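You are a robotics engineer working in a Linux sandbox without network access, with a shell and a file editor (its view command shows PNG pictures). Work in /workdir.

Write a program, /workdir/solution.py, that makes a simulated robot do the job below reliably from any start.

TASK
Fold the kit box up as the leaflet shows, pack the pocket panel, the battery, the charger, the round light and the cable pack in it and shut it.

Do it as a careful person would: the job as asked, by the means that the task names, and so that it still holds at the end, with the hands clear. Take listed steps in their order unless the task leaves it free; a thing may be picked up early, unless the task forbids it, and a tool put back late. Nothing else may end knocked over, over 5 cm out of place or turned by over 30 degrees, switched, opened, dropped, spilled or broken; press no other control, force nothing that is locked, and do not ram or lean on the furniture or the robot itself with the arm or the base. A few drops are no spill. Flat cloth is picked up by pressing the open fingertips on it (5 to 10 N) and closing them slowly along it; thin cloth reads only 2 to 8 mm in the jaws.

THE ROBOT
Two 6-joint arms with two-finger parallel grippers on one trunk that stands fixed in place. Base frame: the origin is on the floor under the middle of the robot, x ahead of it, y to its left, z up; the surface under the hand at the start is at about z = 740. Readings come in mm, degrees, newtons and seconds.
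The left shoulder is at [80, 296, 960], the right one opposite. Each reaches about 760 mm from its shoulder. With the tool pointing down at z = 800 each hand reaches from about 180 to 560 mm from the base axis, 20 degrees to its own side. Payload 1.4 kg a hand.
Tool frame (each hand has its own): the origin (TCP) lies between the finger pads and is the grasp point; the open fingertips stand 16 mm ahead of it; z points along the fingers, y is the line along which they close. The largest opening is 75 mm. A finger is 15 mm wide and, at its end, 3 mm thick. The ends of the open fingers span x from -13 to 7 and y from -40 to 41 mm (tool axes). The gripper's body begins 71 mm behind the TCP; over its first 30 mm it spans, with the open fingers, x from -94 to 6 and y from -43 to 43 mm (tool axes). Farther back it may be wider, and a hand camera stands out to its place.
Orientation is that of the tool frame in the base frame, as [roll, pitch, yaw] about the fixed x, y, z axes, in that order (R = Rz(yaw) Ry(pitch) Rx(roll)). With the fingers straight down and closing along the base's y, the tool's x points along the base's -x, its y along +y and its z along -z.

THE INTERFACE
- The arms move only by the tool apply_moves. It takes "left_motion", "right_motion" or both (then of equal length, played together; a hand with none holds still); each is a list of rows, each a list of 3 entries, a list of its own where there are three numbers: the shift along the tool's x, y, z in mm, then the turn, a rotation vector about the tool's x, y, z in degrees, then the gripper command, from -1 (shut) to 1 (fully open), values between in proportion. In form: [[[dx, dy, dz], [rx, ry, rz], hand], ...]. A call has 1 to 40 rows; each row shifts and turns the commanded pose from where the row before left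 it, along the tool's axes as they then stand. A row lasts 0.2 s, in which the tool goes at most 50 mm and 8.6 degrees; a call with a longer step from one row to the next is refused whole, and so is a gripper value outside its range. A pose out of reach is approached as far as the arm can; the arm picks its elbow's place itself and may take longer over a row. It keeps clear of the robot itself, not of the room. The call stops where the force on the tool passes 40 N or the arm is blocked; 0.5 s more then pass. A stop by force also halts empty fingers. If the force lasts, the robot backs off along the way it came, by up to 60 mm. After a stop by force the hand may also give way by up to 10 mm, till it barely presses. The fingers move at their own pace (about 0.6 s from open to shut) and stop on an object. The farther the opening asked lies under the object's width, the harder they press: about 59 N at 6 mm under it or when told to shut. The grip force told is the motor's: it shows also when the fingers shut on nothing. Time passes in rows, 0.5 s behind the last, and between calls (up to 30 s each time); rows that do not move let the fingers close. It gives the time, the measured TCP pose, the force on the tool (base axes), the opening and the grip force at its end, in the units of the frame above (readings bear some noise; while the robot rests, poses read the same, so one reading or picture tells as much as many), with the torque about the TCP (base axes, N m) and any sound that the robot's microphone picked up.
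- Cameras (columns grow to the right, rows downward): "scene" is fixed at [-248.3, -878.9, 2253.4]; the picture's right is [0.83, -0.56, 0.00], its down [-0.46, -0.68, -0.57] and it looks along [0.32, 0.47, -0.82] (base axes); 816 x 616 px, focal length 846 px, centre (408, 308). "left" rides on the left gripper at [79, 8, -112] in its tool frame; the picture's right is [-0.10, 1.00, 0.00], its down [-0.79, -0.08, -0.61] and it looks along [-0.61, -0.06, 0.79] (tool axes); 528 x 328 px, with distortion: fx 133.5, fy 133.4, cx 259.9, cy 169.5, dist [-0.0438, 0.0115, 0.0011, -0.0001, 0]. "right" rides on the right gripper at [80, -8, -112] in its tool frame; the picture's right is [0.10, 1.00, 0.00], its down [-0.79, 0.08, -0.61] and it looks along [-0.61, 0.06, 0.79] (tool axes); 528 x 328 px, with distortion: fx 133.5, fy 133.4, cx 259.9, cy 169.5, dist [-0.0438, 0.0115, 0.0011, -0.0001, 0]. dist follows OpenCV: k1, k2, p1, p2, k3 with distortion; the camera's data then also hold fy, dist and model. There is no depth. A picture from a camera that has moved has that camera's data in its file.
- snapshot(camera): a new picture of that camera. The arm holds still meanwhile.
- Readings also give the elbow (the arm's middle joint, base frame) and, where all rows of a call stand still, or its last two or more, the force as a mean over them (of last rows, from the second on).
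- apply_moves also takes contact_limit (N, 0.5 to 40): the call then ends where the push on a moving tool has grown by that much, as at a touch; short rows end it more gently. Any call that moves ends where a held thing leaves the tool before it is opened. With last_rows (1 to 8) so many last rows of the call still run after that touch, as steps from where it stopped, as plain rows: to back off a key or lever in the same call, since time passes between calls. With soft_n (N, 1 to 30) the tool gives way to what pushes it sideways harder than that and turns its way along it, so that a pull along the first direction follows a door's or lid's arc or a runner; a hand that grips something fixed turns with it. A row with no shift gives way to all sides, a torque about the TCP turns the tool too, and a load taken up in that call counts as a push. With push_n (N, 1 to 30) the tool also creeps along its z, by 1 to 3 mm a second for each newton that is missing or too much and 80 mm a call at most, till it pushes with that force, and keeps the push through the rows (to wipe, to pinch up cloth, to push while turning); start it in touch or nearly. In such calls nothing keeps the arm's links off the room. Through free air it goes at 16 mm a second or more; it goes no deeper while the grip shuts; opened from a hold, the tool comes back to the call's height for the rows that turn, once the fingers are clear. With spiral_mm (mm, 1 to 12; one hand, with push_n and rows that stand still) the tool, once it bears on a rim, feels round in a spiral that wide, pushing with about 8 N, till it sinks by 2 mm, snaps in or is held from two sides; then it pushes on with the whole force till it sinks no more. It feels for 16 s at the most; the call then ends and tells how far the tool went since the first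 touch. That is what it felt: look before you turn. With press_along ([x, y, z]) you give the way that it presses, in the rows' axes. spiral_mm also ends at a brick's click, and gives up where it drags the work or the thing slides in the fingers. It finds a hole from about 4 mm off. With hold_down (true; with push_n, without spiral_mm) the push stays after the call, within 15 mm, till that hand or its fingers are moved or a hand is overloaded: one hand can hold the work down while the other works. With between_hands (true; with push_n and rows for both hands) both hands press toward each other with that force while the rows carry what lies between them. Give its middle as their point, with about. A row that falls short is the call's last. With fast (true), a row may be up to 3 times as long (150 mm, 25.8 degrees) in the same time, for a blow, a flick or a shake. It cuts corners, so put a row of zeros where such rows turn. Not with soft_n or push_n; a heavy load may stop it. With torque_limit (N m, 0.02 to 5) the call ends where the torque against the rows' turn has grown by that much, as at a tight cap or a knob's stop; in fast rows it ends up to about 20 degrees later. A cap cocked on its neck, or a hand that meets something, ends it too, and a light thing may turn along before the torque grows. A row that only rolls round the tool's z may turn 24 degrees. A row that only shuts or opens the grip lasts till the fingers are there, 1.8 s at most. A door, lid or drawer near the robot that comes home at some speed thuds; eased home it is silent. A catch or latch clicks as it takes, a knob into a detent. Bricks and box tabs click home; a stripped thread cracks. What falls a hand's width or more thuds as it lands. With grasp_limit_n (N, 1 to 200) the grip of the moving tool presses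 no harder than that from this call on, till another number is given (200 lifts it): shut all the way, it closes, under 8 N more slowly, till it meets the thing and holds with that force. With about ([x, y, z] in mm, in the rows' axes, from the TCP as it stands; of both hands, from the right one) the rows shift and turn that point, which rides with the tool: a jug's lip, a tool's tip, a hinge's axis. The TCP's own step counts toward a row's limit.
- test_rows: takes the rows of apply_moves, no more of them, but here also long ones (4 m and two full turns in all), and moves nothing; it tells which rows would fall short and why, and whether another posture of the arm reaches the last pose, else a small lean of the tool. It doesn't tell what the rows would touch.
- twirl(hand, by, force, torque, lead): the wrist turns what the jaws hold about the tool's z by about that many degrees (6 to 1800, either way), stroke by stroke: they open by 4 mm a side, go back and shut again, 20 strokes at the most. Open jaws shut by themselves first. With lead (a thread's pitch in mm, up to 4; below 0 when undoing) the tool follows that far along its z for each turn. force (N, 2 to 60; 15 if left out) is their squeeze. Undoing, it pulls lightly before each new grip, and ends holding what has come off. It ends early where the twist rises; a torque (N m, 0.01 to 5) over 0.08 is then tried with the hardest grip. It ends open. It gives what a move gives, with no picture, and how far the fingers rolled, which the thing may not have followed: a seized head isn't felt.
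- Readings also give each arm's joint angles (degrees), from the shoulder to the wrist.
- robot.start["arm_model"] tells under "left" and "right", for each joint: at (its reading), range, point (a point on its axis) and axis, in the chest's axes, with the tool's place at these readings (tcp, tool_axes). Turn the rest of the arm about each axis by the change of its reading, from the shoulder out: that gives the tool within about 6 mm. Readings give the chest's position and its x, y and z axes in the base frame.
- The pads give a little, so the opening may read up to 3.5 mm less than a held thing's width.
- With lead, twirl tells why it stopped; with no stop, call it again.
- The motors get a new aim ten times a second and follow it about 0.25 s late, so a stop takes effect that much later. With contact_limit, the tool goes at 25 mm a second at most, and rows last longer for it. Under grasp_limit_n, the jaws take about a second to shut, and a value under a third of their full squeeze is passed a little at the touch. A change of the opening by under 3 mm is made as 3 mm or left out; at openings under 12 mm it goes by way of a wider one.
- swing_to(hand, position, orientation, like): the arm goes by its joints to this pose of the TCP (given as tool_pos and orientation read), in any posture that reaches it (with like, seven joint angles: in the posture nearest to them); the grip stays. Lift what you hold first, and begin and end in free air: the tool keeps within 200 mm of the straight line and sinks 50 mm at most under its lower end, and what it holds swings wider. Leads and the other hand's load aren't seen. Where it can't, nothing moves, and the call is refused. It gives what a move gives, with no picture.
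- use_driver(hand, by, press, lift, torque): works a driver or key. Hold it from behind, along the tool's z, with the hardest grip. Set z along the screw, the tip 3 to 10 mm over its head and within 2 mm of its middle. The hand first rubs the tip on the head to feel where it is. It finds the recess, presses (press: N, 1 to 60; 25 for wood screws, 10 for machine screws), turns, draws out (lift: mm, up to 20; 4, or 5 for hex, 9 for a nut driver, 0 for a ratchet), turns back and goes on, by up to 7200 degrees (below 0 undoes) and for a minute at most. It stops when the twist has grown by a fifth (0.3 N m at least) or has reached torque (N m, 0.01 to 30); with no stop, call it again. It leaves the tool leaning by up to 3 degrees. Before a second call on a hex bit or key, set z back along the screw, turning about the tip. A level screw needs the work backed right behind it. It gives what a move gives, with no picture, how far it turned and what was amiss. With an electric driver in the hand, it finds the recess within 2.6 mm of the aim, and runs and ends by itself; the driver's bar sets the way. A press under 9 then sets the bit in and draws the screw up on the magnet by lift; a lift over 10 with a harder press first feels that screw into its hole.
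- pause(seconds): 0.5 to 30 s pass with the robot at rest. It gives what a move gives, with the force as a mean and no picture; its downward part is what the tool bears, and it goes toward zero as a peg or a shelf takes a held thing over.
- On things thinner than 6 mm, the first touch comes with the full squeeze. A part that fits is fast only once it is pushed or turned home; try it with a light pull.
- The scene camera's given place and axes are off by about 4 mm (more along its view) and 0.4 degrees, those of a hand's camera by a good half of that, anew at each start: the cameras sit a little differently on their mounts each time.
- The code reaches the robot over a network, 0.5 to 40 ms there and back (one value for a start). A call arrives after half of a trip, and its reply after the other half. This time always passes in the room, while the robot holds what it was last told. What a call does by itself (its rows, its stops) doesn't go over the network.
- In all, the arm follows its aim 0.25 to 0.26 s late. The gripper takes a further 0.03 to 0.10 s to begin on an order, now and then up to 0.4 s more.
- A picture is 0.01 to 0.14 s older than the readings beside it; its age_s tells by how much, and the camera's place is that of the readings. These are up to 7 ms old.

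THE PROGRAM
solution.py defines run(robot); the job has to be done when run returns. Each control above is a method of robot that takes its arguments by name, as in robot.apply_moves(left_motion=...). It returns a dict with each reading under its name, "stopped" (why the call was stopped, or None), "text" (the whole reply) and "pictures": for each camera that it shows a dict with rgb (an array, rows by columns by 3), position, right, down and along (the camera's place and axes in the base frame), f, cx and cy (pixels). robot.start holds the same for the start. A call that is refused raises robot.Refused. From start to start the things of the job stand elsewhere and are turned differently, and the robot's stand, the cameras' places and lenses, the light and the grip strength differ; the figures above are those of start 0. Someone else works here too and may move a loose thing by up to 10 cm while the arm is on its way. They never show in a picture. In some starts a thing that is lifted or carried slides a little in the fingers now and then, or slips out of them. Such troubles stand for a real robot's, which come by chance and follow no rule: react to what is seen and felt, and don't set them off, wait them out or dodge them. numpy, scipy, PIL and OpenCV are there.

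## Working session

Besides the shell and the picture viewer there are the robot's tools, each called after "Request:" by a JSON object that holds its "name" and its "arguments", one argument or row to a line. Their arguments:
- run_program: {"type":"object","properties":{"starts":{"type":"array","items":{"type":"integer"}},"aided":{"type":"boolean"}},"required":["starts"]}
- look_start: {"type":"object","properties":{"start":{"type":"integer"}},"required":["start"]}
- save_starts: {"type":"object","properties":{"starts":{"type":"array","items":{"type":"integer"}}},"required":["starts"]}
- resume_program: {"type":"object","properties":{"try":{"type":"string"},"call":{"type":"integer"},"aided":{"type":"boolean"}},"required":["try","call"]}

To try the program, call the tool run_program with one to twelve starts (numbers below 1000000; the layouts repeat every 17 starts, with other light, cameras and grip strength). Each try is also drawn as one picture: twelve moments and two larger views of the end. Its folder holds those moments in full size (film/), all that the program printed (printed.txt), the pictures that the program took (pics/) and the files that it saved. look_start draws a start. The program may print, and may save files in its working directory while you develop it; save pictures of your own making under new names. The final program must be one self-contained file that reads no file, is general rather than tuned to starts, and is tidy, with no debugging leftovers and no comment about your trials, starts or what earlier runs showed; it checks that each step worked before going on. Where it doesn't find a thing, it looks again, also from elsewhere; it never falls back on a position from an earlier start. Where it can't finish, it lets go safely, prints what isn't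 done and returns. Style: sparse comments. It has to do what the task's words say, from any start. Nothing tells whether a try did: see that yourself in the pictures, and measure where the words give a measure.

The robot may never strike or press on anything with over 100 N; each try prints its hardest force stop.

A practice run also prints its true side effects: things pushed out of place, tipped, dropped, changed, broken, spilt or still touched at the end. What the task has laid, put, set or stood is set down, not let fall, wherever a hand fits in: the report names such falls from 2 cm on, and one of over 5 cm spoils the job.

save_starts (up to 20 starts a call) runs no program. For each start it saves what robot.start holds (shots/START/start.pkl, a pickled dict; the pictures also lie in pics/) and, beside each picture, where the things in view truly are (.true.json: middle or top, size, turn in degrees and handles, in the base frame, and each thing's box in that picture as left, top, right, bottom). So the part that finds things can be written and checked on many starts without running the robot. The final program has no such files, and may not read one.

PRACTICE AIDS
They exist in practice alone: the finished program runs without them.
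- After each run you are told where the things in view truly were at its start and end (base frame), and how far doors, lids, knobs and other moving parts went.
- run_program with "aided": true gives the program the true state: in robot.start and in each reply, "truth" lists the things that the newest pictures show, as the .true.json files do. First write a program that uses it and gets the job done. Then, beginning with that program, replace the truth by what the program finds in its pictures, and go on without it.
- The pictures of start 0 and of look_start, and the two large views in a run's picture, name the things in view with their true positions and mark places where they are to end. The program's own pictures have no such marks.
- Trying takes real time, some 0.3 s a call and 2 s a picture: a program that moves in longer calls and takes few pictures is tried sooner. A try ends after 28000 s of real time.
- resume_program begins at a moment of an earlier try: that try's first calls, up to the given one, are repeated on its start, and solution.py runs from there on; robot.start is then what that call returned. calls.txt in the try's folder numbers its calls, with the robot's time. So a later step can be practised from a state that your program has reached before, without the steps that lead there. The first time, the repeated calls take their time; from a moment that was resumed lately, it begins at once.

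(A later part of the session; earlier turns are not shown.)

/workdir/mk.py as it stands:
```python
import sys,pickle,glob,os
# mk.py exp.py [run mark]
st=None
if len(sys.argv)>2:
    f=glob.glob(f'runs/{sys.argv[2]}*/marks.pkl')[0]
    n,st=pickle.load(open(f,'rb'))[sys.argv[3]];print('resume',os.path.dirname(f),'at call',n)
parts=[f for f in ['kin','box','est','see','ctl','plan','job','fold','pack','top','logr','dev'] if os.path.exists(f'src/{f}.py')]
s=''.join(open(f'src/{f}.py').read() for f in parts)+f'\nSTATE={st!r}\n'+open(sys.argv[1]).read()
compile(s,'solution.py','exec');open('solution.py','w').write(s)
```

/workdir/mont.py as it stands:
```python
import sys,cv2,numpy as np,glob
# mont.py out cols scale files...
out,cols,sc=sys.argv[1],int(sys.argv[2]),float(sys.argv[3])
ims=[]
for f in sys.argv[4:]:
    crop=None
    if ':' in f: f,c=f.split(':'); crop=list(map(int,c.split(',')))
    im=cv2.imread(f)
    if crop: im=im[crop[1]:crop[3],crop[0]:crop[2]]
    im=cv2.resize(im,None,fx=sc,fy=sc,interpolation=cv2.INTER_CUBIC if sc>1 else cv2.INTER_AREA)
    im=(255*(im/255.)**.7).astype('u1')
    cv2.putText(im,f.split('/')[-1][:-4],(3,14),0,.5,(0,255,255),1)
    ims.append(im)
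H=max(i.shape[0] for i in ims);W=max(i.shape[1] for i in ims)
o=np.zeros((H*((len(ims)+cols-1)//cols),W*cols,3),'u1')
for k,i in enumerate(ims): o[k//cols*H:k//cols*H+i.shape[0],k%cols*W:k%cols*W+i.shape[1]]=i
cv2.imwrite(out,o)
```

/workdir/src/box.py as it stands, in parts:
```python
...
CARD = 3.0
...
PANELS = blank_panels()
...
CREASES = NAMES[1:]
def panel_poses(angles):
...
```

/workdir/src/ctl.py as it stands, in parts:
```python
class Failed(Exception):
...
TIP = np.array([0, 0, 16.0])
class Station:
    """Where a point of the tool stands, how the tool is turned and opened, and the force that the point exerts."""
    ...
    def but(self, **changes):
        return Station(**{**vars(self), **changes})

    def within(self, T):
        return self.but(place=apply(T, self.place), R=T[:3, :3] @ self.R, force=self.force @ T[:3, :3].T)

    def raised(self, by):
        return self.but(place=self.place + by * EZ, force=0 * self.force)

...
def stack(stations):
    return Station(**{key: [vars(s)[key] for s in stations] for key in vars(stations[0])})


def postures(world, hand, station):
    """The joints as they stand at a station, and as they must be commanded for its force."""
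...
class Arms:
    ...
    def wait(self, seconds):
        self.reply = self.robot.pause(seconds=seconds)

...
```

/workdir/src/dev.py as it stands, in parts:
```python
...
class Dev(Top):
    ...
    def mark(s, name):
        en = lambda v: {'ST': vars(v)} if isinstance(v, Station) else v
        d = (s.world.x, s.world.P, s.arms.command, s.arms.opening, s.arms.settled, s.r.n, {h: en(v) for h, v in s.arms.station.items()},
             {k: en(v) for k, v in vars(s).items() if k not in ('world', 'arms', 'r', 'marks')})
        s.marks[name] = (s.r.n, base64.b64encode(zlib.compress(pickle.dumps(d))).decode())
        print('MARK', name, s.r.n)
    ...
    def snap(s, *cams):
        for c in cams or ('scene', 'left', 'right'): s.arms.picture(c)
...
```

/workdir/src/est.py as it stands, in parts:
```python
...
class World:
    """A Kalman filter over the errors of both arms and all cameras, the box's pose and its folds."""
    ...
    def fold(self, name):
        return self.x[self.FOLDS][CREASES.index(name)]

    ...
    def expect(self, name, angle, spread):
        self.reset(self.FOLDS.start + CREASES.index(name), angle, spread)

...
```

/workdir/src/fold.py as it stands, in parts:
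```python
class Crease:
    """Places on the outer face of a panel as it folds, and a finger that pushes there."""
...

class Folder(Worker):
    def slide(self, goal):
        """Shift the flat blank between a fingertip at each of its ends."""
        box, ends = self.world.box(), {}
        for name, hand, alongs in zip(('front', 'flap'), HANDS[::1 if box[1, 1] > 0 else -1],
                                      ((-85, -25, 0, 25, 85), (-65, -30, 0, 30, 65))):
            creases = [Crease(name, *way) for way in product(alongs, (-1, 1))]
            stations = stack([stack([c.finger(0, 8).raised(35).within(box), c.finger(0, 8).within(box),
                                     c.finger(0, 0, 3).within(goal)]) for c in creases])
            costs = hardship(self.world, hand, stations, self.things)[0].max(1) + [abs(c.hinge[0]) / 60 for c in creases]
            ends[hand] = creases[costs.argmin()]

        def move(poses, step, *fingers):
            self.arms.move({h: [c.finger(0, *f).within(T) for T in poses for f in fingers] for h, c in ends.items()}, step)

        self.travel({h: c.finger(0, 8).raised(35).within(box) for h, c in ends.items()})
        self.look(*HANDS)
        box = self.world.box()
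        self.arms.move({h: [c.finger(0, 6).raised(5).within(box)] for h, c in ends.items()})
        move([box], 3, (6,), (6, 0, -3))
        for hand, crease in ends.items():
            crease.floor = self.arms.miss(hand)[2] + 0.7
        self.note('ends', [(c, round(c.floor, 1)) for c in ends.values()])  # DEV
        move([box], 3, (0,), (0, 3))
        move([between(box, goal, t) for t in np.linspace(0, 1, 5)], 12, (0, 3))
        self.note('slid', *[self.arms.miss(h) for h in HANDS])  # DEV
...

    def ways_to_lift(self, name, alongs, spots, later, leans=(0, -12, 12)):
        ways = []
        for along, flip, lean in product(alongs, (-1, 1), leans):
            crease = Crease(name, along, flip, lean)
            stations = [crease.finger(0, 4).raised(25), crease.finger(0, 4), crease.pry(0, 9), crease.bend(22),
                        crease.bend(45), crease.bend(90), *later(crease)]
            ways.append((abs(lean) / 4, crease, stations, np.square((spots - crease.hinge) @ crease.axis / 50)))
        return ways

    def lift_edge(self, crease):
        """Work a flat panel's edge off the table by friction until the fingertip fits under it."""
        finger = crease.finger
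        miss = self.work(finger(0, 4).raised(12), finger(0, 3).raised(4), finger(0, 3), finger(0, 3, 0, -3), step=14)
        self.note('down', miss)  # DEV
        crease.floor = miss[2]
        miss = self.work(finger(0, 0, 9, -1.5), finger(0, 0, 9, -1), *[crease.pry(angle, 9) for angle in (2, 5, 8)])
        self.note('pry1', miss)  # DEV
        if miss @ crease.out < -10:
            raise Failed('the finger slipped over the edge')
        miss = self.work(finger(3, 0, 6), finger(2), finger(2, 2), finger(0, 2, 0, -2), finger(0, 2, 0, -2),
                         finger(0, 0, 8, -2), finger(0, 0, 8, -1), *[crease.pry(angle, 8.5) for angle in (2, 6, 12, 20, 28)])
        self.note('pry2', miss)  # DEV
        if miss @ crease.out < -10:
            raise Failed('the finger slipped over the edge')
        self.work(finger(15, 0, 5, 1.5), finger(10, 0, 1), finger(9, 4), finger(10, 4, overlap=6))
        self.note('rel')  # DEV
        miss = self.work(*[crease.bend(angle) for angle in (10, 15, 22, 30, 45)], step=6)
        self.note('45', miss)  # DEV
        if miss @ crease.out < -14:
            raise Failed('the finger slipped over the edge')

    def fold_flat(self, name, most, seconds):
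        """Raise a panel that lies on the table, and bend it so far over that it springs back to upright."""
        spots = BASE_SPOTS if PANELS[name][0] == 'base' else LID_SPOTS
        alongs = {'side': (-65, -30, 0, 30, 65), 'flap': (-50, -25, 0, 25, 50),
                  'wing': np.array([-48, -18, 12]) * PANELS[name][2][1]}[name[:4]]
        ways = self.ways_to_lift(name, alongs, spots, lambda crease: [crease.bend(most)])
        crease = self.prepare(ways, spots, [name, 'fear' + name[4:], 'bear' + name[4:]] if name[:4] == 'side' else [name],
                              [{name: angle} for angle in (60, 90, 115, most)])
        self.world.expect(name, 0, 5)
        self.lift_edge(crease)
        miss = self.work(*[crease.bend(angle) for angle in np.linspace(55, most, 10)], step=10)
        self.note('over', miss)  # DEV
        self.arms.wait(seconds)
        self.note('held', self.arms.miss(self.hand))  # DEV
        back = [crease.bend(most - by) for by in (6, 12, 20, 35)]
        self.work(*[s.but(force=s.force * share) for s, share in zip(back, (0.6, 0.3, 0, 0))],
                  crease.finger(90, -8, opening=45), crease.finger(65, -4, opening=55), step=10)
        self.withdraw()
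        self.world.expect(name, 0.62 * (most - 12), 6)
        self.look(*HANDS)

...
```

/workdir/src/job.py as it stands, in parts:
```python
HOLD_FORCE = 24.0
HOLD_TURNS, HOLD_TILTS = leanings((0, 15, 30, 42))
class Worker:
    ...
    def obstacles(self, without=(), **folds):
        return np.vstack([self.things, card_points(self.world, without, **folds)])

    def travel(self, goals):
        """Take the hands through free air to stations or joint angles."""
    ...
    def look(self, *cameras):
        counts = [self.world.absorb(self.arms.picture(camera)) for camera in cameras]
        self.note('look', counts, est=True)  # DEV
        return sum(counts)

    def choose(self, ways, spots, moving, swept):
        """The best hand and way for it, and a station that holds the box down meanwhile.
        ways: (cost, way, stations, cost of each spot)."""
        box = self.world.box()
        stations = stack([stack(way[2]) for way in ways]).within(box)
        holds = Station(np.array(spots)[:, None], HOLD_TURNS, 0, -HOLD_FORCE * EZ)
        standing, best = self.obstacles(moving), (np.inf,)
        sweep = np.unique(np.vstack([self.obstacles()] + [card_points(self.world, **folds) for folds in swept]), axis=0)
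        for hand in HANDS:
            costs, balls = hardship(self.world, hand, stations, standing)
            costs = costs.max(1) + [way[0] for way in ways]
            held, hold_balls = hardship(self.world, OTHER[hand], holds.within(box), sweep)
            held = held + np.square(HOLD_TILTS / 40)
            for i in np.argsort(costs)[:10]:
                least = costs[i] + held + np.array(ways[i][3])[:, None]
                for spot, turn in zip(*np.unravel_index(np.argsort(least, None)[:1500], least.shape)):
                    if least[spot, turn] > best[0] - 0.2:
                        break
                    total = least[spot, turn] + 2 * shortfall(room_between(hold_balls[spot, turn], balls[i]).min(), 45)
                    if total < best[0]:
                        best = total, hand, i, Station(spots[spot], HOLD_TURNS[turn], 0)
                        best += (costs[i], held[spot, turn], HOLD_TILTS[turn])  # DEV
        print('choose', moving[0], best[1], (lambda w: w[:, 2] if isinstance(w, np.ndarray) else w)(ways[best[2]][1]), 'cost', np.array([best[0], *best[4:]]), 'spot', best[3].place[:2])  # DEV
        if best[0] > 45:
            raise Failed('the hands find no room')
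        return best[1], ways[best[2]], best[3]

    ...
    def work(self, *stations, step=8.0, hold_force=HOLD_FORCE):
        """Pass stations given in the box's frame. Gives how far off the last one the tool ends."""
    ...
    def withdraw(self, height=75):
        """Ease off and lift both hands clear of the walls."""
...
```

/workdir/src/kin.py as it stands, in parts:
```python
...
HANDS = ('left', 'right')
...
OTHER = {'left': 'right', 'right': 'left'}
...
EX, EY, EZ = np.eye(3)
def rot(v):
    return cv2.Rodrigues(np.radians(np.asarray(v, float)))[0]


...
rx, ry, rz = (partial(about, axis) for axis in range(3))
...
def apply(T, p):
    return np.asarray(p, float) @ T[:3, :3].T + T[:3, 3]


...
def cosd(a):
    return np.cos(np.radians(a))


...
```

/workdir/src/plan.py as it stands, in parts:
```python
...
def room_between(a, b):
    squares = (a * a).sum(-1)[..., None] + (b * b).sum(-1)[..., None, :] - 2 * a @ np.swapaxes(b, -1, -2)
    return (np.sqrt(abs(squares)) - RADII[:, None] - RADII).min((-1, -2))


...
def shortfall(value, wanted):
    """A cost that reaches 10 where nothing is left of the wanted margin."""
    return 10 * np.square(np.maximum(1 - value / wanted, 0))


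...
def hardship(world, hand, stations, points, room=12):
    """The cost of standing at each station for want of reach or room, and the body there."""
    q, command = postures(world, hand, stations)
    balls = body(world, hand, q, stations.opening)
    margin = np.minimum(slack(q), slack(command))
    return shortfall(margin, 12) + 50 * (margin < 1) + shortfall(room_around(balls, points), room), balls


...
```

Request:
{"name": "resume_program", "arguments": {
  "try": "runs/020_start3",
  "call": 60,
  "aided": true
}}

```text
start 3: the program ran to its end; ended at 145 s after 22 calls; force stops 0; side effects: none; picture: runs/021_start3/film.png
truly, at the start (base frame, mm): kit box middle [418.0, 99.0, 741.0], turned 176.0 degrees; pocket panel middle [614.0, -240.0, 748.0], turned 37.0 degrees; kit box inside top [418.0, 97.0, 743.0], turned 176.0 degrees; battery middle [360.0, -354.0, 749.0], turned -117.0 degrees; charger middle [642.0, 182.0, 749.0], turned -112.0 degrees; round light middle [500.0, 467.0, 749.0], turned 55.0 degrees; cable pack middle [312.0, 369.0, 749.0], turned -174.0 degrees; kit box right front ear middle [298.0, 225.0, 741.0], turned to -0.0 degrees (shut 90.0, open 0.0); kit box front wall middle [426.0, 217.0, 741.0], turned to -0.0 degrees (shut 90.0, open 0.0); kit box wall top middle [428.0, 246.0, 741.0], turned to -0.0 degrees (shut 90.0, open 0.0); kit box inner wall middle [430.0, 276.0, 741.0], turned to -0.0 degrees (shut 90.0, open 0.0); kit box right side middle [290.0, 107.0, 741.0], turned to 0.0 degrees (shut 90.0, open 0.0); kit box lid flap middle [395.0, -240.0, 741.0], turned to 0.0 degrees (shut 90.0, open 0.0); kit box left front ear middle [554.0, 207.0, 741.0], turned to -0.0 degrees (shut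 90.0, open 0.0); kit box right back ear middle [282.0, -10.0, 741.0], turned to 0.0 degrees (shut 90.0, open 0.0); kit box left side middle [546.0, 90.0, 741.0], turned to 0.0 degrees (shut 90.0, open 0.0)
truly, at the end (base frame, mm): kit box middle [404.0, 101.0, 741.0], turned 178.0 degrees; pocket panel middle [614.0, -240.0, 748.0], turned 37.0 degrees; kit box inside top [404.0, 99.0, 743.0], turned 178.0 degrees; battery middle [360.0, -354.0, 749.0], turned -117.0 degrees; charger middle [642.0, 182.0, 749.0], turned -112.0 degrees; round light middle [500.0, 467.0, 749.0], turned 55.0 degrees; cable pack middle [312.0, 369.0, 749.0], turned -174.0 degrees; kit box right front ear middle [329.0, 192.0, 772.0], turned to 87.9 degrees (shut 90.0, open 0.0); kit box back wall middle [400.0, -17.0, 742.0], turned to 0.0 degrees (shut 90.0, open 0.0); kit box right back ear middle [294.0, -14.0, 768.0], turned to -1.0 degrees (shut 90.0, open 0.0); kit box right side middle [298.0, 104.0, 768.0], turned to 80.6 degrees (shut 90.0, open 0.0); kit box front wall middle [407.0, 219.0, 742.0], turned to 0.0 degrees (shut 90.0, open 0.0); kit box wall top middle [408.0, 249.0, 742.0], turned to -0.0 degrees (shut 90.0, open 0.0); kit box inner wall middle [408.0, 278.0, 742.0], turned to -0.0 degrees (shut 90.0, open 0.0); kit box left front ear middle [483.0, 188.0, 772.0], turned to 88.7 degrees (shut 90.0, open 0.0); kit box left back ear middle [507.0, -19.0, 768.0], turned to -0.9 degrees (shut 90.0, open 0.0)
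truly, parts that move: kit box right front ear turns from 90 (shut) to 0 (open) degrees: -0 at the start, -3.7 to 153.9 on the way, 87.9 at the end; kit box front wall turns from 90 (shut) to 0 (open) degrees: -0 at the start, -0 to -0 on the way, 0 at the end; kit box wall top turns from 90 (shut) to 0 (open) degrees: -0 at the start, -0 to -0 on the way, -0 at the end; kit box inner wall turns from 90 (shut) to 0 (open) degrees: -0 at the start, -0 to -0 on the way, -0 at the end; kit box right side turns from 90 (shut) to 0 (open) degrees: 0 at the start, 0 to 136.4 on the way, 80.6 at the end; kit box lid flap turns from 90 (shut) to 0 (open) degrees: 0 at the start, 0 to 0 on the way, -0 at the end; kit box left front ear turns from 90 (shut) to 0 (open) degrees: -0 at the start, -4.3 to 154.8 on the way, 88.7 at the end; kit box right back ear turns from 90 (shut) to 0 (open) degrees: 0 at the start, -3.6 to 0 on the way, -1 at the end
choose fear+ left 1 cost [ 0.6  0.   0.6 30. ] spot [-30. -60.]
103s look [175, 179] #63 b403,100,-1 ls=80 rs=80 | est [403.  100.2  -1.2] side+=79~0 side-=79~0
105s hold [0.4 2.7 0.5] #64 b402,100,-1  F [-1.8 -0.1  0.3] w36
106s around [ 1.8 -0.3  2.2] #65 b403,100,-1  F [-1.1 -0.8  1.3] w36
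113s ear [ 0.5  0.9 -0. ] #66 b403,100,-1 lfe=155 ls=90 F [-4.3  1.9  0.1] w2
116s held #67 b403,100,-1  F [-2.3 -0.2 -0.7] w2
122s look [158, 171] #71 b403,101,-1 lfe=89 ls=81 | est [403.6 101.1  -1.1] side+=79~0 fear+=87~1 side-=79~0
MARK fear+ 71
choose fear- left -1 cost [ 0.6  0.   0.6 30. ] spot [-30. -60.]
126s look [116, 182] #74 b403,101,-1  | est [403.3 101.9  -1.1] side+=79~0 fear+=88~1 side-=79~0
128s hold [1.5 0.4 0.1] #75 b403,101,-1  F [-1.1 -0.2  0.9] w36
130s around [ 0.8  0.1 -0. ] #76 b403,101,-1  F [-0.7  0.7  1.6] w36
136s ear [ 1.5 -0.1  0. ] #77 b403,101,-2 rfe=154 rs=90 F [-0.5 -1.1  0.4] w2
139s held #78 b403,101,-2  F [ 0.  -0.6 -0.5] w2
145s look [251, 172] #82 b404,101,-2 rfe=88 rs=81 | est [403.3 101.2  -1.3] side+=79~0 fear+=88~0 side-=79~0 fear-=86~5
MARK fear- 82
choose bear+ left 1 cost [71.5 69.3  1.1 42. ] spot [0. 0.]
'fear+','fear-','bear+','bear-'): d.fold_ear(n,155 if n[0]=='f' else 160,3 if n[0]=='f' else 8);d.mark(n)
                                                ~~~~~~~~~~^^^^^^^^^^^^^^^^^^^^^^^^^^^^^^^^^^^^^^^^^^^^^^^^^^^
  File "solution.py", line 964, in fold_ear
    flip = self.prepare(ways, spots, [name, side], [{name: angle} for angle in (60, 90, 120, 150)])
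  File "solution.py", line 777, in prepare
    self.hand, (_, way, stations, _), hold = self.choose(ways, spots, moving, swept)
                                             ~~~~~~~~~~~^^^^^^^^^^^^^^^^^^^^^^^^^^^^
  File "solution.py", line 772, in choose
    raise Failed('the hands find no room')
<run_path>.Failed: the hands find no room

real 48 cpu 6
```

```bash
cd /workdir && cat > src/ways.py <<'E'


def grid(xs, ys):
    return np.array([(x, y, CARD + 1) for x in xs for y in ys], float)


BASE_SPOTS = grid((-60, -30, 0, 30, 60), (-60, -30, 0, 30, 60))
LID_SPOTS = grid((-60, -30, 0, 30, 60), (-280, -250, -220, -190, -160))
# Folded card springs back by more than a third: how far each panel is bent over, and for how many seconds.
OVERFOLD = {'side': (136, 8), 'fear': (155, 3), 'bear': (160, 8), 'wing': (168, 8), 'flap': (172, 10)}


class Lift:
    """One way to raise a panel that lies on the table: places on its outer face, and a finger that pushes there."""
    TILT = 7

    def __init__(self, name, along, flip, lean=0):
        parent, point, self.axis, outline = PANELS[name]
        self.name, self.flip, self.cost = name, flip, abs(lean) / 4
        self.out = np.cross(EZ, self.axis)
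        self.hinge = point + along * abs(self.axis)
        reach = (outline - point[:2]) @ self.out[:2]
        self.length = 111.5 if name == 'front' else reach.max()
        self.width = np.ptp(outline[reach < 0.1] @ self.axis[:2])
        self.R = rot(-self.TILT * self.axis) @ rot(lean * self.out) @ np.array([-flip * self.axis, flip * self.out, -EZ]).T
        self.floor = 0.0
        self.spots = BASE_SPOTS if parent == 'base' else LID_SPOTS
        self.spot_costs = np.square((self.spots - self.hinge) @ self.axis / 50)
        self.moving = [name] + [other for other in CREASES if PANELS[other][0] == name]
        self.tag = f'{self.hinge[:2]} flip {self.flip} lean {lean}'  # DEV

    def place(self, angle, radius):
        return self.hinge + rot(self.axis * angle) @ (radius * self.out - CARD / 2 * EZ) + self.floor * EZ

    def torque(self, bend):
        """N mm with which the crease resists at so many degrees past its set."""
        return self.width * np.clip(bend / 18, 0, 1) * 1.62

    def finger(self, angle, beyond=0.0, inward=0.0, onward=0.0, overlap=0.0, opening=75):
        """The outer finger's inner face, so far beyond the panel's edge."""
        force = rot(self.axis * angle) @ (onward * EZ - inward * self.out)
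        point = TIP + (0, self.flip * opening / 2, -overlap)
        return Station(self.place(angle, self.length + beyond), self.R, opening, force, point)

    def pry(self, angle, inward):
        return self.finger(angle, 0, inward, min(self.torque(angle) / self.length, 5.5))

    def bend(self, angle):
        """The panel's edge rides on the finger's face, and later the finger's tip on the panel's face."""
        overlap, opening = np.interp(angle, (10, 70), (6, 12)), np.interp(angle, (45, 80), (75, 30))
        torque = self.torque(angle - 10) * np.interp(angle, (60, 130), (1, 0.85))
        if angle + self.TILT >= 90:
            return self.finger(angle, -overlap, 0, torque / (self.length - overlap), 0, opening)
        return self.finger(angle, 0, np.interp(angle, (30, 80), (6.5, 0)), torque / self.length, overlap, opening)

    def sketch(self):
        return [self.finger(0, 4).raised(25), self.finger(0, 4), self.pry(0, 9), self.bend(22), self.bend(45),
                self.bend(90), *self.ending()]

    def ending(self):
        return [self.bend(OVERFOLD[self.name[:4]][0])]

    def swept(self):
        return [{self.name: angle} for angle in (60, 90, 115, OVERFOLD[self.name[:4]][0])]


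class Roll(Lift):
    """Raises the front wall, and with the inner finger rolls the inner wall down behind it."""

    def __init__(self, *way):
        super().__init__(*way)
        self.moving = ['front', 'top', 'inner', 'fear+', 'fear-']

    def shove(self, angle, force):
        return self.finger(angle, -13, 0, force, 0, 60).but(point=TIP - EY * self.flip * 33)

    def roll(self, angle, force=7.0, squeeze=0.0):
        top = min(0.55 * angle, angle / 4 + 45)
        inner = panel_poses([{'front': 90, 'top': top, 'inner': angle - top}.get(name, 0) for name in CREASES])['inner']
        place = apply(inner, (self.hinge[0], 190, 0))
        opening = max(93 - place[1] + np.interp(angle, (90, 115), (12, 0)) - squeeze, 0) if angle >= 90 else 60
        R = rx(np.interp(angle, (0, 60, 110, 150), (0, 14, 14, 7))) @ self.R
        edge = opening / 2 + np.interp(angle, (60, 100), (3, 0))
        return Station(place, R, opening, inner[:3, 2] * force, TIP - EY * self.flip * edge)

    def ending(self):
        return [self.roll(angle) for angle in (30, 90, 130, 180)]

    def swept(self):
        return [dict(front=90, top=angle, inner=angle) for angle in (30, 45, 60)]


class Twist:
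    """One way to take an ear from above and turn it in with the wrist."""
    spots = np.vstack([BASE_SPOTS, LID_SPOTS[4::5]])
    spot_costs = spots[:, 1] < -90

    def __init__(self, name, flip, lean, first):
        self.name, self.flip, self.lean, self.first = name, flip, lean, first
        self.sx, self.sy = np.sign(PANELS[name][1][:2])
        self.moving, self.cost = [name, PANELS[name][0]], abs(lean) / 10 + first / 10
        self.tag = f'flip {flip} lean {lean} first {first}'  # DEV

    def grip(self, angle, opening):
        out = rz(self.sx * self.sy * angle) @ EY * self.sy
        R = np.array([self.flip * out, self.flip * np.cross(out, EZ), -EZ]).T @ ry(self.lean)
        return Station((self.sx * 101.5, self.sy * 88.3, 39) + out * (36 + 3 * self.flip), R, opening)

    def astride(self, side):
        place = self.grip(0, 0).place + EX * self.sx * 45 * cosd(side)
        return self.grip(self.first, 36).but(place=place)

    def sketch(self):
        angles = np.linspace(self.first, OVERFOLD[self.name[:4]][0], 7)
        return [self.astride(81).raised(35), self.astride(81), *[self.grip(angle, 10) for angle in angles],
                self.grip(92, 36).raised(30)]

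    def swept(self):
        return [{self.name: angle} for angle in (60, 90, 120, 150)]


def ways_to_fold(name):
    flips, leans = (-1, 1), (0, -12, 12)
    if name == 'front':
        return [Roll(name, *way) for way in product((-15, 0, 15), flips)]
    if 'ear' in name:
        return [Twist(name, *way) for way in product(flips, leans, (0, 20))]
    alongs = {'side': (-70, -35, 0, 35, 70), 'flap': (-50, -25, 0, 25, 50), 'wing': (-48, -18, 12)}[name[:4]]
    return [Lift(name, *way) for way in product(alongs, flips, leans)]
E
python3 - <<'E'
s=open('src/job.py').read()
a=s.index("    def choose(");b=s.index("        self.look(*HANDS)\n        hold = ")
s=s[:a]+'''    def choose(self, ways):
        """The best hand and way, and a station that holds the box down meanwhile."""
        box, spots = self.world.box(), ways[0].spots
        stations = stack([stack(way.sketch()) for way in ways]).within(box)
        holds = Station(spots[:, None], HOLD_TURNS, 0, -HOLD_FORCE * EZ).within(box)
        standing, best = self.obstacles(ways[0].moving), (np.inf,)
        swept = np.unique(np.vstack([self.obstacles(**folds) for folds in [{}] + ways[0].swept()]), axis=0)
        for hand in HANDS:
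            costs, balls = hardship(self.world, hand, stations, standing)
            costs = costs.max(1) + [way.cost for way in ways]
            held, hold_balls = hardship(self.world, OTHER[hand], holds, swept)
            held = held + np.square(HOLD_TILTS / 40)
            for i in np.argsort(costs)[:10]:
                least = costs[i] + held + ways[i].spot_costs[:, None]
                for spot, turn in zip(*np.unravel_index(np.argsort(least, None)[:1500], least.shape)):
                    if least[spot, turn] > best[0] - 0.2:
                        break
                    total = least[spot, turn] + 2 * shortfall(room_between(hold_balls[spot, turn], balls[i]).min(), 45)
                    if total < best[0]:
                        best = total, hand, ways[i], Station(spots[spot], HOLD_TURNS[turn], 0)
                        more = costs[i], held[spot, turn], HOLD_TILTS[turn]  # DEV
        print('choose', ways[0].name, best[1], best[2].tag, 'cost', np.array([best[0], *more]), 'spot', best[3].place[:2])  # DEV
        if best[0] > 45:
            raise Failed('the hands find no room')
        return best[1:]

    def prepare(self, ways):
        """Bring one hand to the start of the best way and hold the box down with the other."""
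        self.hand, way, hold = self.choose(ways)
        holder, box = OTHER[self.hand], self.world.box()
        self.travel({self.hand: way.sketch()[0].within(box), holder: hold.raised(70).within(box)})
'''+s[b:]
open('src/job.py','w').write(s)

s=open('src/fold.py').read()
s=s[s.index("\n\nclass Folder"):].replace('Crease(name','Lift(name')
a=s.index("    def ways_to_lift");b=s.index("    def lift_edge")
s=s[:a]+s[b:]
s=s[:s.index("    def fold_flat")]+'''    def fold_flat(self, name):
        """Raise a panel that lies on the table, and bend it so far over that it springs back to upright."""
        most, seconds = OVERFOLD[name[:4]]
        way = self.prepare(ways_to_fold(name))
        self.world.expect(name, 0, 5)
        self.lift_edge(way)
        miss = self.work(*[way.bend(angle) for angle in np.linspace(55, most, 10)], step=10)
        self.note('over', miss)  # DEV
        self.arms.wait(seconds)
        self.note('held', self.arms.miss(self.hand))  # DEV
        back = [way.bend(most - by) for by in (6, 12, 20, 35)]
        self.work(*[s.but(force=s.force * share) for s, share in zip(back, (0.6, 0.3, 0, 0))],
                  way.finger(90, -8, opening=45), way.finger(65, -4, opening=55), step=10)
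        self.withdraw()
        self.world.expect(name, 0.64 * (most - 12), 6)
        self.look(*HANDS)

    def fold_ear(self, name):
        most, seconds = OVERFOLD[name[:4]]
        way = self.prepare(ways_to_fold(name))
        astride = way.astride(self.world.fold(PANELS[name][0]))
        miss = self.work(astride.raised(20), astride, step=12, hold_force=12)
        miss = self.work(*[way.grip(way.first, 0)] * 4, *[way.grip(a, 0) for a in np.linspace(way.first, most, 8)[1:]],
                         step=20, hold_force=14)
        self.note('ear', miss)  # DEV
        self.arms.wait(seconds)
        self.work(*[way.grip(a, 0) for a in np.linspace(most, 92, 4)[1:]], *[way.grip(92, 36)] * 3, step=20, hold_force=12)
        self.withdraw()
        self.world.expect(name, 0.63 * (most - 12), 5)
        self.look(*HANDS)

    def fold_front(self):
        """Raise the front wall, roll the inner wall over the ears, and press its tabs into their slots."""
        way = self.prepare(ways_to_fold('front'))
        self.lift_edge(way)
        miss = self.work(*[way.bend(angle) for angle in (55, 65, 75, 85, 95, 105)], step=12)
        self.note('up', miss)  # DEV
        self.work(way.finger(90, -10, 0, 1.5, 0, 40), way.finger(70, -6, opening=60), way.finger(45, 0, opening=60),
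                  way.shove(60, 0).raised(35), way.shove(35, 0).but(place=way.place(35, 130)), way.shove(35, 0), step=15)
        self.note('behind')  # DEV
        miss = self.work(*[way.shove(a, 3.3) for a in (60, 75, 90, 100)], *[way.roll(a) for a in (40, 55, 70, 90)], step=12)
        self.note('roll90', miss)  # DEV
        for a in (105, 120, 135, 150, 165, 180):
            s = way.roll(a)
            miss = self.work(s.but(force=s.force * (1, 0, 1) + (0, -3, 0)), step=6)
            self.note(f'roll{a}', miss)  # DEV
        self.work(*[way.roll(180, 0, 10)] * 4)
        self.note('squeezed')  # DEV
        self.work(*[way.roll(180, 0).but(opening=40)] * 4)
        self.withdraw()
        for name in ('front', 'top', 'inner', 'side+', 'side-', 'fear+', 'fear-'):
            self.world.expect(name, 90, 3)
        self.look(*HANDS)
'''
open('src/fold.py','w').write(s)
E
sed -i "s/'plan','job'/'plan','ways','job'/" mk.py tmp/lib.py
python3 - <<'E'
exec(open('/workdir/tmp/lib.py').read())
w=World()
names=['side+','side-','fear+','fear-','bear+','bear-','front','wing+','wing-','flap']
st={n:stack([stack(v.sketch()) for v in ways_to_fold(n)]) for n in names}
for yaw in (-10,0,10):
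  print('yaw',yaw,'x=320..440')
  for y in (-100,-50,0,50,100,150,200):
    row=[]
    for x in range(320,441,20):
        w.x[World.BOX]=x,y,0,0,0,yaw
        m=[np.max([np.minimum(*map(slack,postures(w,h,st[n].within(w.box())))).min(1) for h in HANDS]) for n in names]
        row.append(f'{min(m):4.0f}{names[np.argmin(m)][0]}')
    print(f'{y:4}',*row)
E
cat > exp/f2.py <<'E'
def main(d):
    d.fold_front();d.mark('front');d.snap()
E
python3 mk.py exp/f2.py 021 fear-
```

```text
yaw -10 x=320..440
-100    9f    4f    5f   -3f  -12f  -14f  -23f
 -50   12b   15b   12f    4f   -4f  -12f  -20f
   0    2b    2b    5b    7b    7s   -1s   -9f
  50    7b    9b    8b    7b    1s   -7s   -7b
 100   17b   13b    6b    2b   -3b  -11b  -19b
 150   22b   24b   20b   11b    8b   -0s  -14s
 200   28b   27s   23s   19s   14s    4s  -10s
yaw 0 x=320..440
-100   11f   11f    5f   -3f   -5f  -13f  -22f
 -50    7f   10f   13f   11f    3f   -5f  -13f
   0   18f   20b   12s    7s    8s    1s   -9s
  50    7b   10b   13b    9b    1b   -7b  -15b
 100    5b    8b    5b   -3b   -5b  -13b  -22b
 150   14b   17b   17b    9b    0b   -1b  -10b
 200   21b   22b   19w   11w    9w    6b   -1w
yaw 10 x=320..440
-100   17f   13f    6f    6f   -3f  -11f  -19f
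 -50   13f   14f   11f   10s    1s   -7s  -17w
   0    5f    7f   10f   10w    1w  -13w  -23w
  50   12f   15f   10b    2b   -6b  -17w  -26w
 100    7b    4b    5b   -3b  -12b  -19w  -29w
 150    7b    6b    9b   -1w  -14w  -21w  -30w
 200   12b   12w    3w   -9w  -10w  -11w  -21w
resume runs/021_start3 at call 82
```

Request:
{"name": "resume_program", "arguments": {
  "try": "runs/021_start3",
  "call": 82,
  "aided": true
}}

```text
start 3: the program ran to its end; ended at 164 s after 9 calls; force stops 0; side effects: kb box is still touched; picture: runs/022_start3/film.png
truly, at the start (base frame, mm): kit box middle [418.0, 99.0, 741.0], turned 176.0 degrees; pocket panel middle [614.0, -240.0, 748.0], turned 37.0 degrees; kit box inside top [418.0, 97.0, 743.0], turned 176.0 degrees; battery middle [360.0, -354.0, 749.0], turned -117.0 degrees; charger middle [642.0, 182.0, 749.0], turned -112.0 degrees; round light middle [500.0, 467.0, 749.0], turned 55.0 degrees; cable pack middle [312.0, 369.0, 749.0], turned -174.0 degrees; kit box right front ear middle [298.0, 225.0, 741.0], turned to -0.0 degrees (shut 90.0, open 0.0); kit box front wall middle [426.0, 217.0, 741.0], turned to -0.0 degrees (shut 90.0, open 0.0); kit box wall top middle [428.0, 246.0, 741.0], turned to -0.0 degrees (shut 90.0, open 0.0); kit box inner wall middle [430.0, 276.0, 741.0], turned to -0.0 degrees (shut 90.0, open 0.0); kit box right side middle [290.0, 107.0, 741.0], turned to 0.0 degrees (shut 90.0, open 0.0); kit box lid flap middle [395.0, -240.0, 741.0], turned to 0.0 degrees (shut 90.0, open 0.0); kit box left front ear middle [554.0, 207.0, 741.0], turned to -0.0 degrees (shut 90.0, open 0.0); kit box right back ear middle [282.0, -10.0, 741.0], turned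 to 0.0 degrees (shut 90.0, open 0.0); kit box left side middle [546.0, 90.0, 741.0], turned to 0.0 degrees (shut 90.0, open 0.0)
truly, at the end (base frame, mm): kit box middle [404.0, 101.0, 741.0], turned 178.0 degrees; pocket panel middle [614.0, -240.0, 748.0], turned 37.0 degrees; kit box inside top [404.0, 99.0, 743.0], turned 178.0 degrees; battery middle [360.0, -354.0, 749.0], turned -117.0 degrees; charger middle [642.0, 182.0, 749.0], turned -112.0 degrees; round light middle [500.0, 467.0, 749.0], turned 55.0 degrees; cable pack middle [312.0, 369.0, 749.0], turned -174.0 degrees; kit box back wall middle [400.0, -17.0, 741.0], turned to 0.2 degrees (shut 90.0, open 0.0); kit box front wall middle [407.0, 219.0, 743.0], turned to 2.2 degrees (shut 90.0, open 0.0); kit box right front ear middle [329.0, 192.0, 772.0], turned to 87.9 degrees (shut 90.0, open 0.0); kit box wall top middle [408.0, 249.0, 744.0], turned to 0.8 degrees (shut 90.0, open 0.0); kit box right back ear middle [294.0, -13.0, 767.0], turned to -1.0 degrees (shut 90.0, open 0.0); kit box right side middle [298.0, 104.0, 768.0], turned to 80.5 degrees (shut 90.0, open 0.0); kit box inner wall middle [408.0, 279.0, 746.0], turned to 0.9 degrees (shut 90.0, open 0.0); kit box left front ear middle [483.0, 188.0, 772.0], turned to 88.7 degrees (shut 90.0, open 0.0); kit box left back ear middle [507.0, -19.0, 767.0], turned to -0.9 degrees (shut 90.0, open 0.0)
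truly, parts that move: kit box right front ear turns from 90 (shut) to 0 (open) degrees: -0 at the start, -1 to 153.9 on the way, 87.9 at the end; kit box front wall turns from 90 (shut) to 0 (open) degrees: -0 at the start, -0 to 16.6 on the way, 2.2 at the end; kit box wall top turns from 90 (shut) to 0 (open) degrees: -0 at the start, -0 to 13.9 on the way, 0.8 at the end; kit box inner wall turns from 90 (shut) to 0 (open) degrees: -0 at the start, -0 to 12.7 on the way, 0.9 at the end; kit box right side turns from 90 (shut) to 0 (open) degrees: 0 at the start, 0 to 90 on the way, 80.5 at the end; kit box lid flap turns from 90 (shut) to 0 (open) degrees: 0 at the start, 0 to 0 on the way, 0 at the end; kit box left front ear turns from 90 (shut) to 0 (open) degrees: -0 at the start, -0.9 to 154.8 on the way, 88.7 at the end; kit box right back ear turns from 90 (shut) to 0 (open) degrees: 0 at the start, -1 to 0 on the way, -1 at the end
choose front left [-15.   91.5] flip 1 lean 0 cost [ 0.2  0.   0.1 15. ] spot [-30. -60.]
148s look [187, 215] #85 b404,101,-2 lfe=89 rfe=88 rs=81 | est [403.6 101.2  -1.3] side+=79~0 fear+=88~0 side-=79~0 fear-=87~4
151s hold [-0.1  2.4  0.7] #86 b404,101,-2  F [ 0.  -0.4  0.8] w75
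153s down [1.6 0.5 1. ] #87 b404,101,-2  F [-1.3  0.5  7. ] w75
154s pry1 [ 0.   1.4 -1.1] #88 b404,101,-2 FW=4 iw=3 wt=4 F [ 1.9 10.5 -0.6] w75
158s pry2 [ 0.1 -3.1 -1.9] #89 b404,101,-2 FW=17 iw=13 wt=14 F [ 0.1  6.9 -0.2] w75
160s rel #90 b404,101,-2 FW=2 iw=1 wt=1 F [-1.2  0.5  1.3] w75
164s 45 [  0.2 -17.8  -3. ] #91 b404,101,-2  F [ 0.8  0.2 -0.4] w75
Traceback (most recent call last):
  File "solution.py", line 1124, in run
    try: main(d)
         ~~~~^^^
  File "solution.py", line 1130, in main
    d.fold_front();d.mark('front');d.snap()
    ~~~~~~~~~~~~^^
  File "solution.py", line 1029, in fold_front
    self.lift_edge(way)
    ~~~~~~~~~~~~~~^^^^^
  File "solution.py", line 993, in lift_edge
    raise Failed('the finger slipped over the edge')
<run_path>.Failed: the finger slipped over the edge

real 22 cpu 2
```

```bash
cd /workdir && python3 - <<'E'
s=open('src/ways.py').read()
s=s.replace("    TILT = 7\n","    TILT, SEAT, YIELD = 7, 10, 18\n").replace("np.clip(bend / 18, 0, 1)","np.clip(bend / self.YIELD, 0, 1)").replace("np.interp(angle, (10, 70), (6, 12))","np.interp(angle, (self.SEAT, 70), (5.5, 12))").replace("self.torque(angle - 10)","self.torque(angle - self.SEAT)")
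s=s.replace('''down behind it."""
''','''down behind it."""
    SEAT, YIELD = 3.2, 30
''').replace('''    def shove(self''','''    def place(self, angle, radius):
        return super().place(angle, radius - np.interp(angle, (10, 30), (0, 3.5)))

    def shove(self''')
open('src/ways.py','w').write(s)
s=open('src/fold.py').read()
s=s.replace("self.work(finger(15, 0, 5, 1.5), finger(10, 0, 1), finger(9, 4), finger(10, 4, overlap=6))","seat = crease.SEAT\n        self.work(finger(seat + 5, 0, 5, 1), finger(seat, 0, 1), finger(seat, 4), finger(seat, 4, overlap=5.5))").replace("for angle in (10, 15, 22, 30, 45)]","for angle in (seat, seat, 15, 22, 30, 45)]")
open('src/fold.py','w').write(s)
E
python3 mk.py exp/f2.py 021 fear-
```

```text
resume runs/021_start3 at call 82
```

Request:
{"name": "resume_program", "arguments": {
  "try": "runs/021_start3",
  "call": 82,
  "aided": true
}}

```text
start 3: the program ran to its end; ended at 181 s after 15 calls; force stops 1, the hardest at 40 N; side effects: kb box is still touched; kb box front is still touched; kb box inner is still touched; picture: runs/023_start3/film.png
truly, at the start (base frame, mm): kit box middle [418.0, 99.0, 741.0], turned 176.0 degrees; pocket panel middle [614.0, -240.0, 748.0], turned 37.0 degrees; kit box inside top [418.0, 97.0, 743.0], turned 176.0 degrees; battery middle [360.0, -354.0, 749.0], turned -117.0 degrees; charger middle [642.0, 182.0, 749.0], turned -112.0 degrees; round light middle [500.0, 467.0, 749.0], turned 55.0 degrees; cable pack middle [312.0, 369.0, 749.0], turned -174.0 degrees; kit box right front ear middle [298.0, 225.0, 741.0], turned to -0.0 degrees (shut 90.0, open 0.0); kit box front wall middle [426.0, 217.0, 741.0], turned to -0.0 degrees (shut 90.0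, open 0.0); kit box wall top middle [428.0, 246.0, 741.0], turned to -0.0 degrees (shut 90.0, open 0.0); kit box inner wall middle [430.0, 276.0, 741.0], turned to -0.0 degrees (shut 90.0, open 0.0); kit box right side middle [290.0, 107.0, 741.0], turned to 0.0 degrees (shut 90.0, open 0.0); kit box lid flap middle [395.0, -240.0, 741.0], turned to 0.0 degrees (shut 90.0, open 0.0); kit box left front ear middle [554.0, 207.0, 741.0], turned to -0.0 degrees (shut 90.0, open 0.0); kit box right back ear middle [282.0, -10.0, 741.0], turned to 0.0 degrees (shut 90.0, open 0.0); kit box left side middle [546.0, 90.0, 741.0], turned to 0.0 degrees (shut 90.0, open 0.0)
truly, at the end (base frame, mm): kit box middle [404.0, 101.0, 741.0], turned 179.0 degrees; pocket panel middle [614.0, -240.0, 748.0], turned 37.0 degrees; kit box inside top [403.0, 100.0, 743.0], turned 179.0 degrees; battery middle [360.0, -354.0, 749.0], turned -117.0 degrees; charger middle [642.0, 182.0, 749.0], turned -112.0 degrees; round light middle [500.0, 467.0, 749.0], turned 55.0 degrees; cable pack middle [312.0, 369.0, 749.0], turned -174.0 degrees; kit box inner wall middle [405.0, 163.0, 793.0], turned to 73.9 degrees (shut 90.0, open 0.0); kit box wall top middle [406.0, 190.0, 798.0], turned to 30.4 degrees (shut 90.0, open 0.0); kit box front wall middle [406.0, 192.0, 768.0], turned to 91.3 degrees (shut 90.0, open 0.0); kit box back wall middle [400.0, -17.0, 742.0], turned to 0.1 degrees (shut 90.0, open 0.0); kit box right front ear middle [330.0, 186.0, 771.0], turned to 100.4 degrees (shut 90.0, open 0.0); kit box right back ear middle [295.0, -13.0, 768.0], turned to -1.0 degrees (shut 90.0, open 0.0); kit box right side middle [299.0, 104.0, 768.0], turned to 83.2 degrees (shut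 90.0, open 0.0); kit box left side middle [508.0, 99.0, 768.0], turned to 83.3 degrees (shut 90.0, open 0.0); kit box left back ear middle [505.0, -19.0, 768.0], turned to -0.9 degrees (shut 90.0, open 0.0)
truly, parts that move: kit box right front ear turns from 90 (shut) to 0 (open) degrees: -0 at the start, -0 to 105 on the way, 100.4 at the end; kit box front wall turns from 90 (shut) to 0 (open) degrees: -0 at the start, -0 to 92.2 on the way, 91.3 at the end; kit box wall top turns from 90 (shut) to 0 (open) degrees: -0 at the start, -0 to 45.7 on the way, 30.4 at the end; kit box inner wall turns from 90 (shut) to 0 (open) degrees: -0 at the start, -0 to 75.5 on the way, 73.9 at the end; kit box right side turns from 90 (shut) to 0 (open) degrees: 0 at the start, 0 to 83.2 on the way, 83.2 at the end; kit box lid flap turns from 90 (shut) to 0 (open) degrees: 0 at the start, 0 to 0 on the way, 0 at the end; kit box left front ear turns from 90 (shut) to 0 (open) degrees: -0 at the start, -0 to 105 on the way, 100.5 at the end; kit box right back ear turns from 90 (shut) to 0 (open) degrees: 0 at the start, -1 to 0 on the way, -1 at the end
choose front left [-15.   91.5] flip 1 lean 0 cost [ 0.2  0.   0.1 15. ] spot [-30. -60.]
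148s look [187, 214] #85 b404,101,-2 lfe=89 rfe=88 rs=81 | est [403.7 101.4  -1.3] side+=79~0 fear+=88~0 side-=79~0 fear-=87~4
151s hold [0.2 3.5 1.2] #86 b404,101,-2  F [-1.5 -0.3  0.2] w75
153s down [1.2 0.6 1.1] #87 b404,101,-2  F [-0.7  0.1  7.1] w75
154s pry1 [ 0.2  1.  -1.1] #88 b404,101,-2 FW=4 iw=3 wt=3 F [-0.1 11.2 -0.9] w75
158s pry2 [ 0.9 -1.8 -0.8] #89 b404,101,-2 FW=13 iw=14 wt=20 F [-0.6  6.7  0.9] w75
161s rel #90 b404,101,-2 FW=1 iw=1 wt=6 F [ 0.1 -0.3  0.3] w75
165s 45 [ 0.5 -1.9 -2. ] #91 b404,101,-2 FW=23 iw=14 wt=30 F [ 2.4  4.1 -0.4] w75
168s up [ 0.8 -3.7  0.5] #92 b404,101,-2 FW=91 iw=7 lfe=94 rfe=94 wt=27 F [-2.2  1.9  1.5] w30
172s behind #93 b404,101,-2 FW=43 iw=1 ls=81 rfe=88 wt=15 F [-1.6  0.2  0.9] w60
177s roll90 [ 2.5 -0.7  0.7] #94 b404,101,-2 FW=92 iw=42 lfe=105 rfe=105 wt=46 F [0.9 1.2 8.8] w57
178s roll105 [1.9 0.3 6.4] #95 b404,101,-2 iw=61 lfe=103 ls=82 rfe=103 rs=82 wt=36 F [ 2.3  4.8 18.9] w49
179s roll120 [ 0.3 -0.1 11.2] #96 b404,101,-2 iw=76 lfe=101 rfe=101 wt=28 F [ 2.   3.1 28.3] w41
!! 97 stopped in row 2 (left hand): the force on the tool passed its limit at 40 N (the readings are from after the stop); the commanded pose is now the measured one []
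Traceback (most recent call last):
  File "solution.py", line 1129, in run
    try: main(d)
         ~~~~^^^
  File "solution.py", line 1135, in main
    d.fold_front();d.mark('front');d.snap()
    ~~~~~~~~~~~~^^
  File "solution.py", line 1044, in fold_front
    miss = self.work(s.but(force=s.force * (1, 0, 1) + (0, -3, 0)), step=6)
  File "solution.py", line 928, in work
    raise Failed('a hand was held up')
<run_path>.Failed: a hand was held up

real 31 cpu 3
```

```bash
cd /workdir && cat > exp/snap.py <<'E'
def main(d): d.snap()
E
python3 mk.py exp/snap.py 021 fear-
```

```text
resume runs/021_start3 at call 82
```

Request:
{"name": "resume_program", "arguments": {
  "try": "runs/023_start3",
  "call": 96
}}

```text
start 3: the program ran to its end; ended at 179 s after 3 calls; force stops 0; side effects: kb box is still touched; kb box front is still touched; kb box inner is still touched; picture: runs/024_start3/film.png
truly, at the start (base frame, mm): kit box middle [418.0, 99.0, 741.0], turned 176.0 degrees; pocket panel middle [614.0, -240.0, 748.0], turned 37.0 degrees; kit box inside top [418.0, 97.0, 743.0], turned 176.0 degrees; battery middle [360.0, -354.0, 749.0], turned -117.0 degrees; charger middle [642.0, 182.0, 749.0], turned -112.0 degrees; round light middle [500.0, 467.0, 749.0], turned 55.0 degrees; cable pack middle [312.0, 369.0, 749.0], turned -174.0 degrees; kit box right front ear middle [298.0, 225.0, 741.0], turned to -0.0 degrees (shut 90.0, open 0.0); kit box front wall middle [426.0, 217.0, 741.0], turned to -0.0 degrees (shut 90.0, open 0.0); kit box wall top middle [428.0, 246.0, 741.0], turned to -0.0 degrees (shut 90.0, open 0.0); kit box inner wall middle [430.0, 276.0, 741.0], turned to -0.0 degrees (shut 90.0, open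 0.0); kit box right side middle [290.0, 107.0, 741.0], turned to 0.0 degrees (shut 90.0, open 0.0); kit box lid flap middle [395.0, -240.0, 741.0], turned to 0.0 degrees (shut 90.0, open 0.0); kit box left front ear middle [554.0, 207.0, 741.0], turned to -0.0 degrees (shut 90.0, open 0.0); kit box right back ear middle [282.0, -10.0, 741.0], turned to 0.0 degrees (shut 90.0, open 0.0); kit box left side middle [546.0, 90.0, 741.0], turned to 0.0 degrees (shut 90.0, open 0.0)
truly, at the end (base frame, mm): kit box middle [404.0, 101.0, 741.0], turned 178.0 degrees; pocket panel middle [614.0, -240.0, 748.0], turned 37.0 degrees; kit box inside top [404.0, 99.0, 743.0], turned 178.0 degrees; battery middle [360.0, -354.0, 749.0], turned -117.0 degrees; charger middle [642.0, 182.0, 749.0], turned -112.0 degrees; round light middle [500.0, 467.0, 749.0], turned 55.0 degrees; cable pack middle [312.0, 369.0, 749.0], turned -174.0 degrees; kit box inner wall middle [405.0, 163.0, 793.0], turned to 76.2 degrees (shut 90.0, open 0.0); kit box wall top middle [406.0, 189.0, 798.0], turned to 27.7 degrees (shut 90.0, open 0.0); kit box front wall middle [406.0, 192.0, 768.0], turned to 91.7 degrees (shut 90.0, open 0.0); kit box back wall middle [401.0, -17.0, 741.0], turned to 0.2 degrees (shut 90.0, open 0.0); kit box right front ear middle [330.0, 186.0, 771.0], turned to 100.8 degrees (shut 90.0, open 0.0); kit box right back ear middle [295.0, -14.0, 768.0], turned to -1.0 degrees (shut 90.0, open 0.0); kit box right side middle [299.0, 104.0, 768.0], turned to 82.8 degrees (shut 90.0, open 0.0); kit box left side middle [509.0, 98.0, 768.0], turned to 82.8 degrees (shut 90.0, open 0.0); kit box left back ear middle [506.0, -19.0, 768.0], turned to -0.9 degrees (shut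 90.0, open 0.0)
truly, parts that move: kit box right front ear turns from 90 (shut) to 0 (open) degrees: -0 at the start, -0 to 105 on the way, 100.8 at the end; kit box front wall turns from 90 (shut) to 0 (open) degrees: -0 at the start, -0 to 92.2 on the way, 91.7 at the end; kit box wall top turns from 90 (shut) to 0 (open) degrees: -0 at the start, -0 to 45.7 on the way, 27.7 at the end; kit box inner wall turns from 90 (shut) to 0 (open) degrees: -0 at the start, -0 to 76.2 on the way, 76.2 at the end; kit box right side turns from 90 (shut) to 0 (open) degrees: 0 at the start, 0 to 82.8 on the way, 82.8 at the end; kit box lid flap turns from 90 (shut) to 0 (open) degrees: 0 at the start, 0 to 0 on the way, 0 at the end; kit box left front ear turns from 90 (shut) to 0 (open) degrees: -0 at the start, -0 to 105 on the way, 100.9 at the end; kit box right back ear turns from 90 (shut) to 0 (open) degrees: 0 at the start, -1 to 0 on the way, -1 at the end
real 2 cpu 1
```

```bash
cd /workdir && ls runs/024_start3/pics | tail -6; python3 mont.py tmp/m.png 2 2.4 $(ls runs/024_start3/pics/*left.png | tail -1):130,90,390,280 $(ls runs/024_start3/pics/*right.png | tail -1):130,90,390,280
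```

```text
124_scene.json
124_scene.png
125_left.json
125_left.png
126_right.json
126_right.png
```

View /workdir/tmp/m.png

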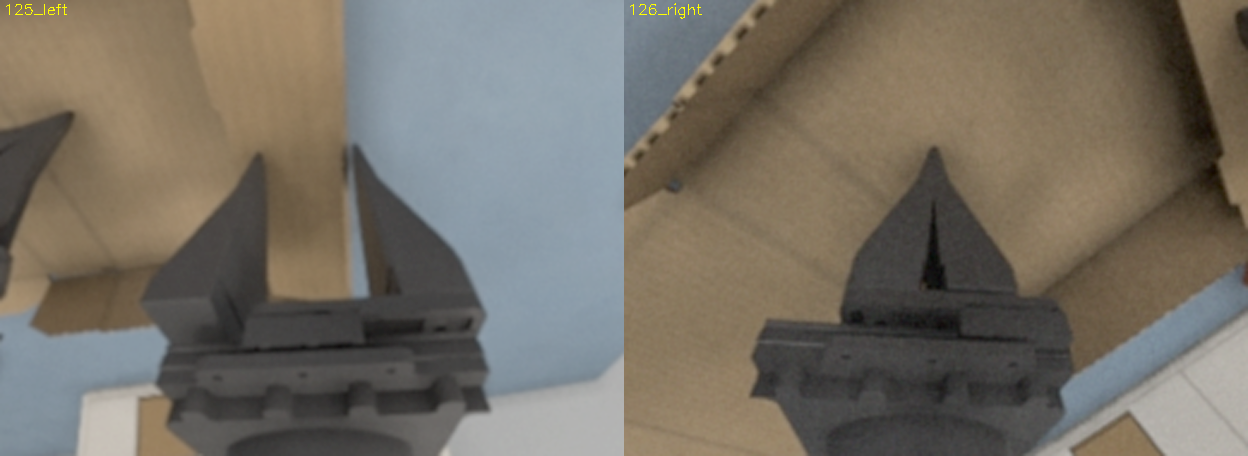

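```bash
cd /workdir && sed -n 12,22p runs/018_start7/printed.txt | cut -c1-150
```

```text
130 #33 box 475 51 741 178 t0 rs=133 | l [-71.9  20.4  33.1] lag [-10.1   5.5  -1.4] F [-4.7  1.5  3. ] w31
150 #34 box 475 51 741 178 t0 rbe=-12 rfe=-12 rs=141 | l [-67.7  21.2  28.8] lag [-8.1  5.   6.2] F [-5.  -0.8 12. ] w30
165 #35 box 475 51 741 178 t0 rbe=-30 rfe=-30 rs=148 | l [-64.3  20.8  24.3] lag [-3.8  3.7 12. ] F [-3.1 -3.1 21.4] w30
180 #36 box 475 51 741 178 t0 rbe=-78 rfe=-78 rs=161 | l [-60.1  20.4  15.4] lag [ 3.8  1.7 14.5] F [-3.6 -1.9 25. ] w30
10 #37 box 475 51 741 178 t0 rbe=-79 rfe=-79 rs=162 | l [-61.4  22.2  14.1] lag [ 6.2  4.2 17.2] F [-2.8 -0.  27.1] w30
15 #38 box 475 51 741 178 t0 rbe=-79 rfe=-79 rs=162 | l [-61.7  22.9  11.9] lag [ 9.1  6.  19. ] F [-3.2 -0.7 29. ] w30
20 #39 box 475 51 741 178 t0 rbe=-79 rfe=-79 rs=162 | l [-62.2  24.    9.8] lag [12.4  7.9 20.9] F [-3.9 -1.  35.2] w30
  rel #41 box 475 51 741 178 t0 rbe=-43 rfe=-43 rs=94 | 
MARK end 41
real 30 cpu 2
```

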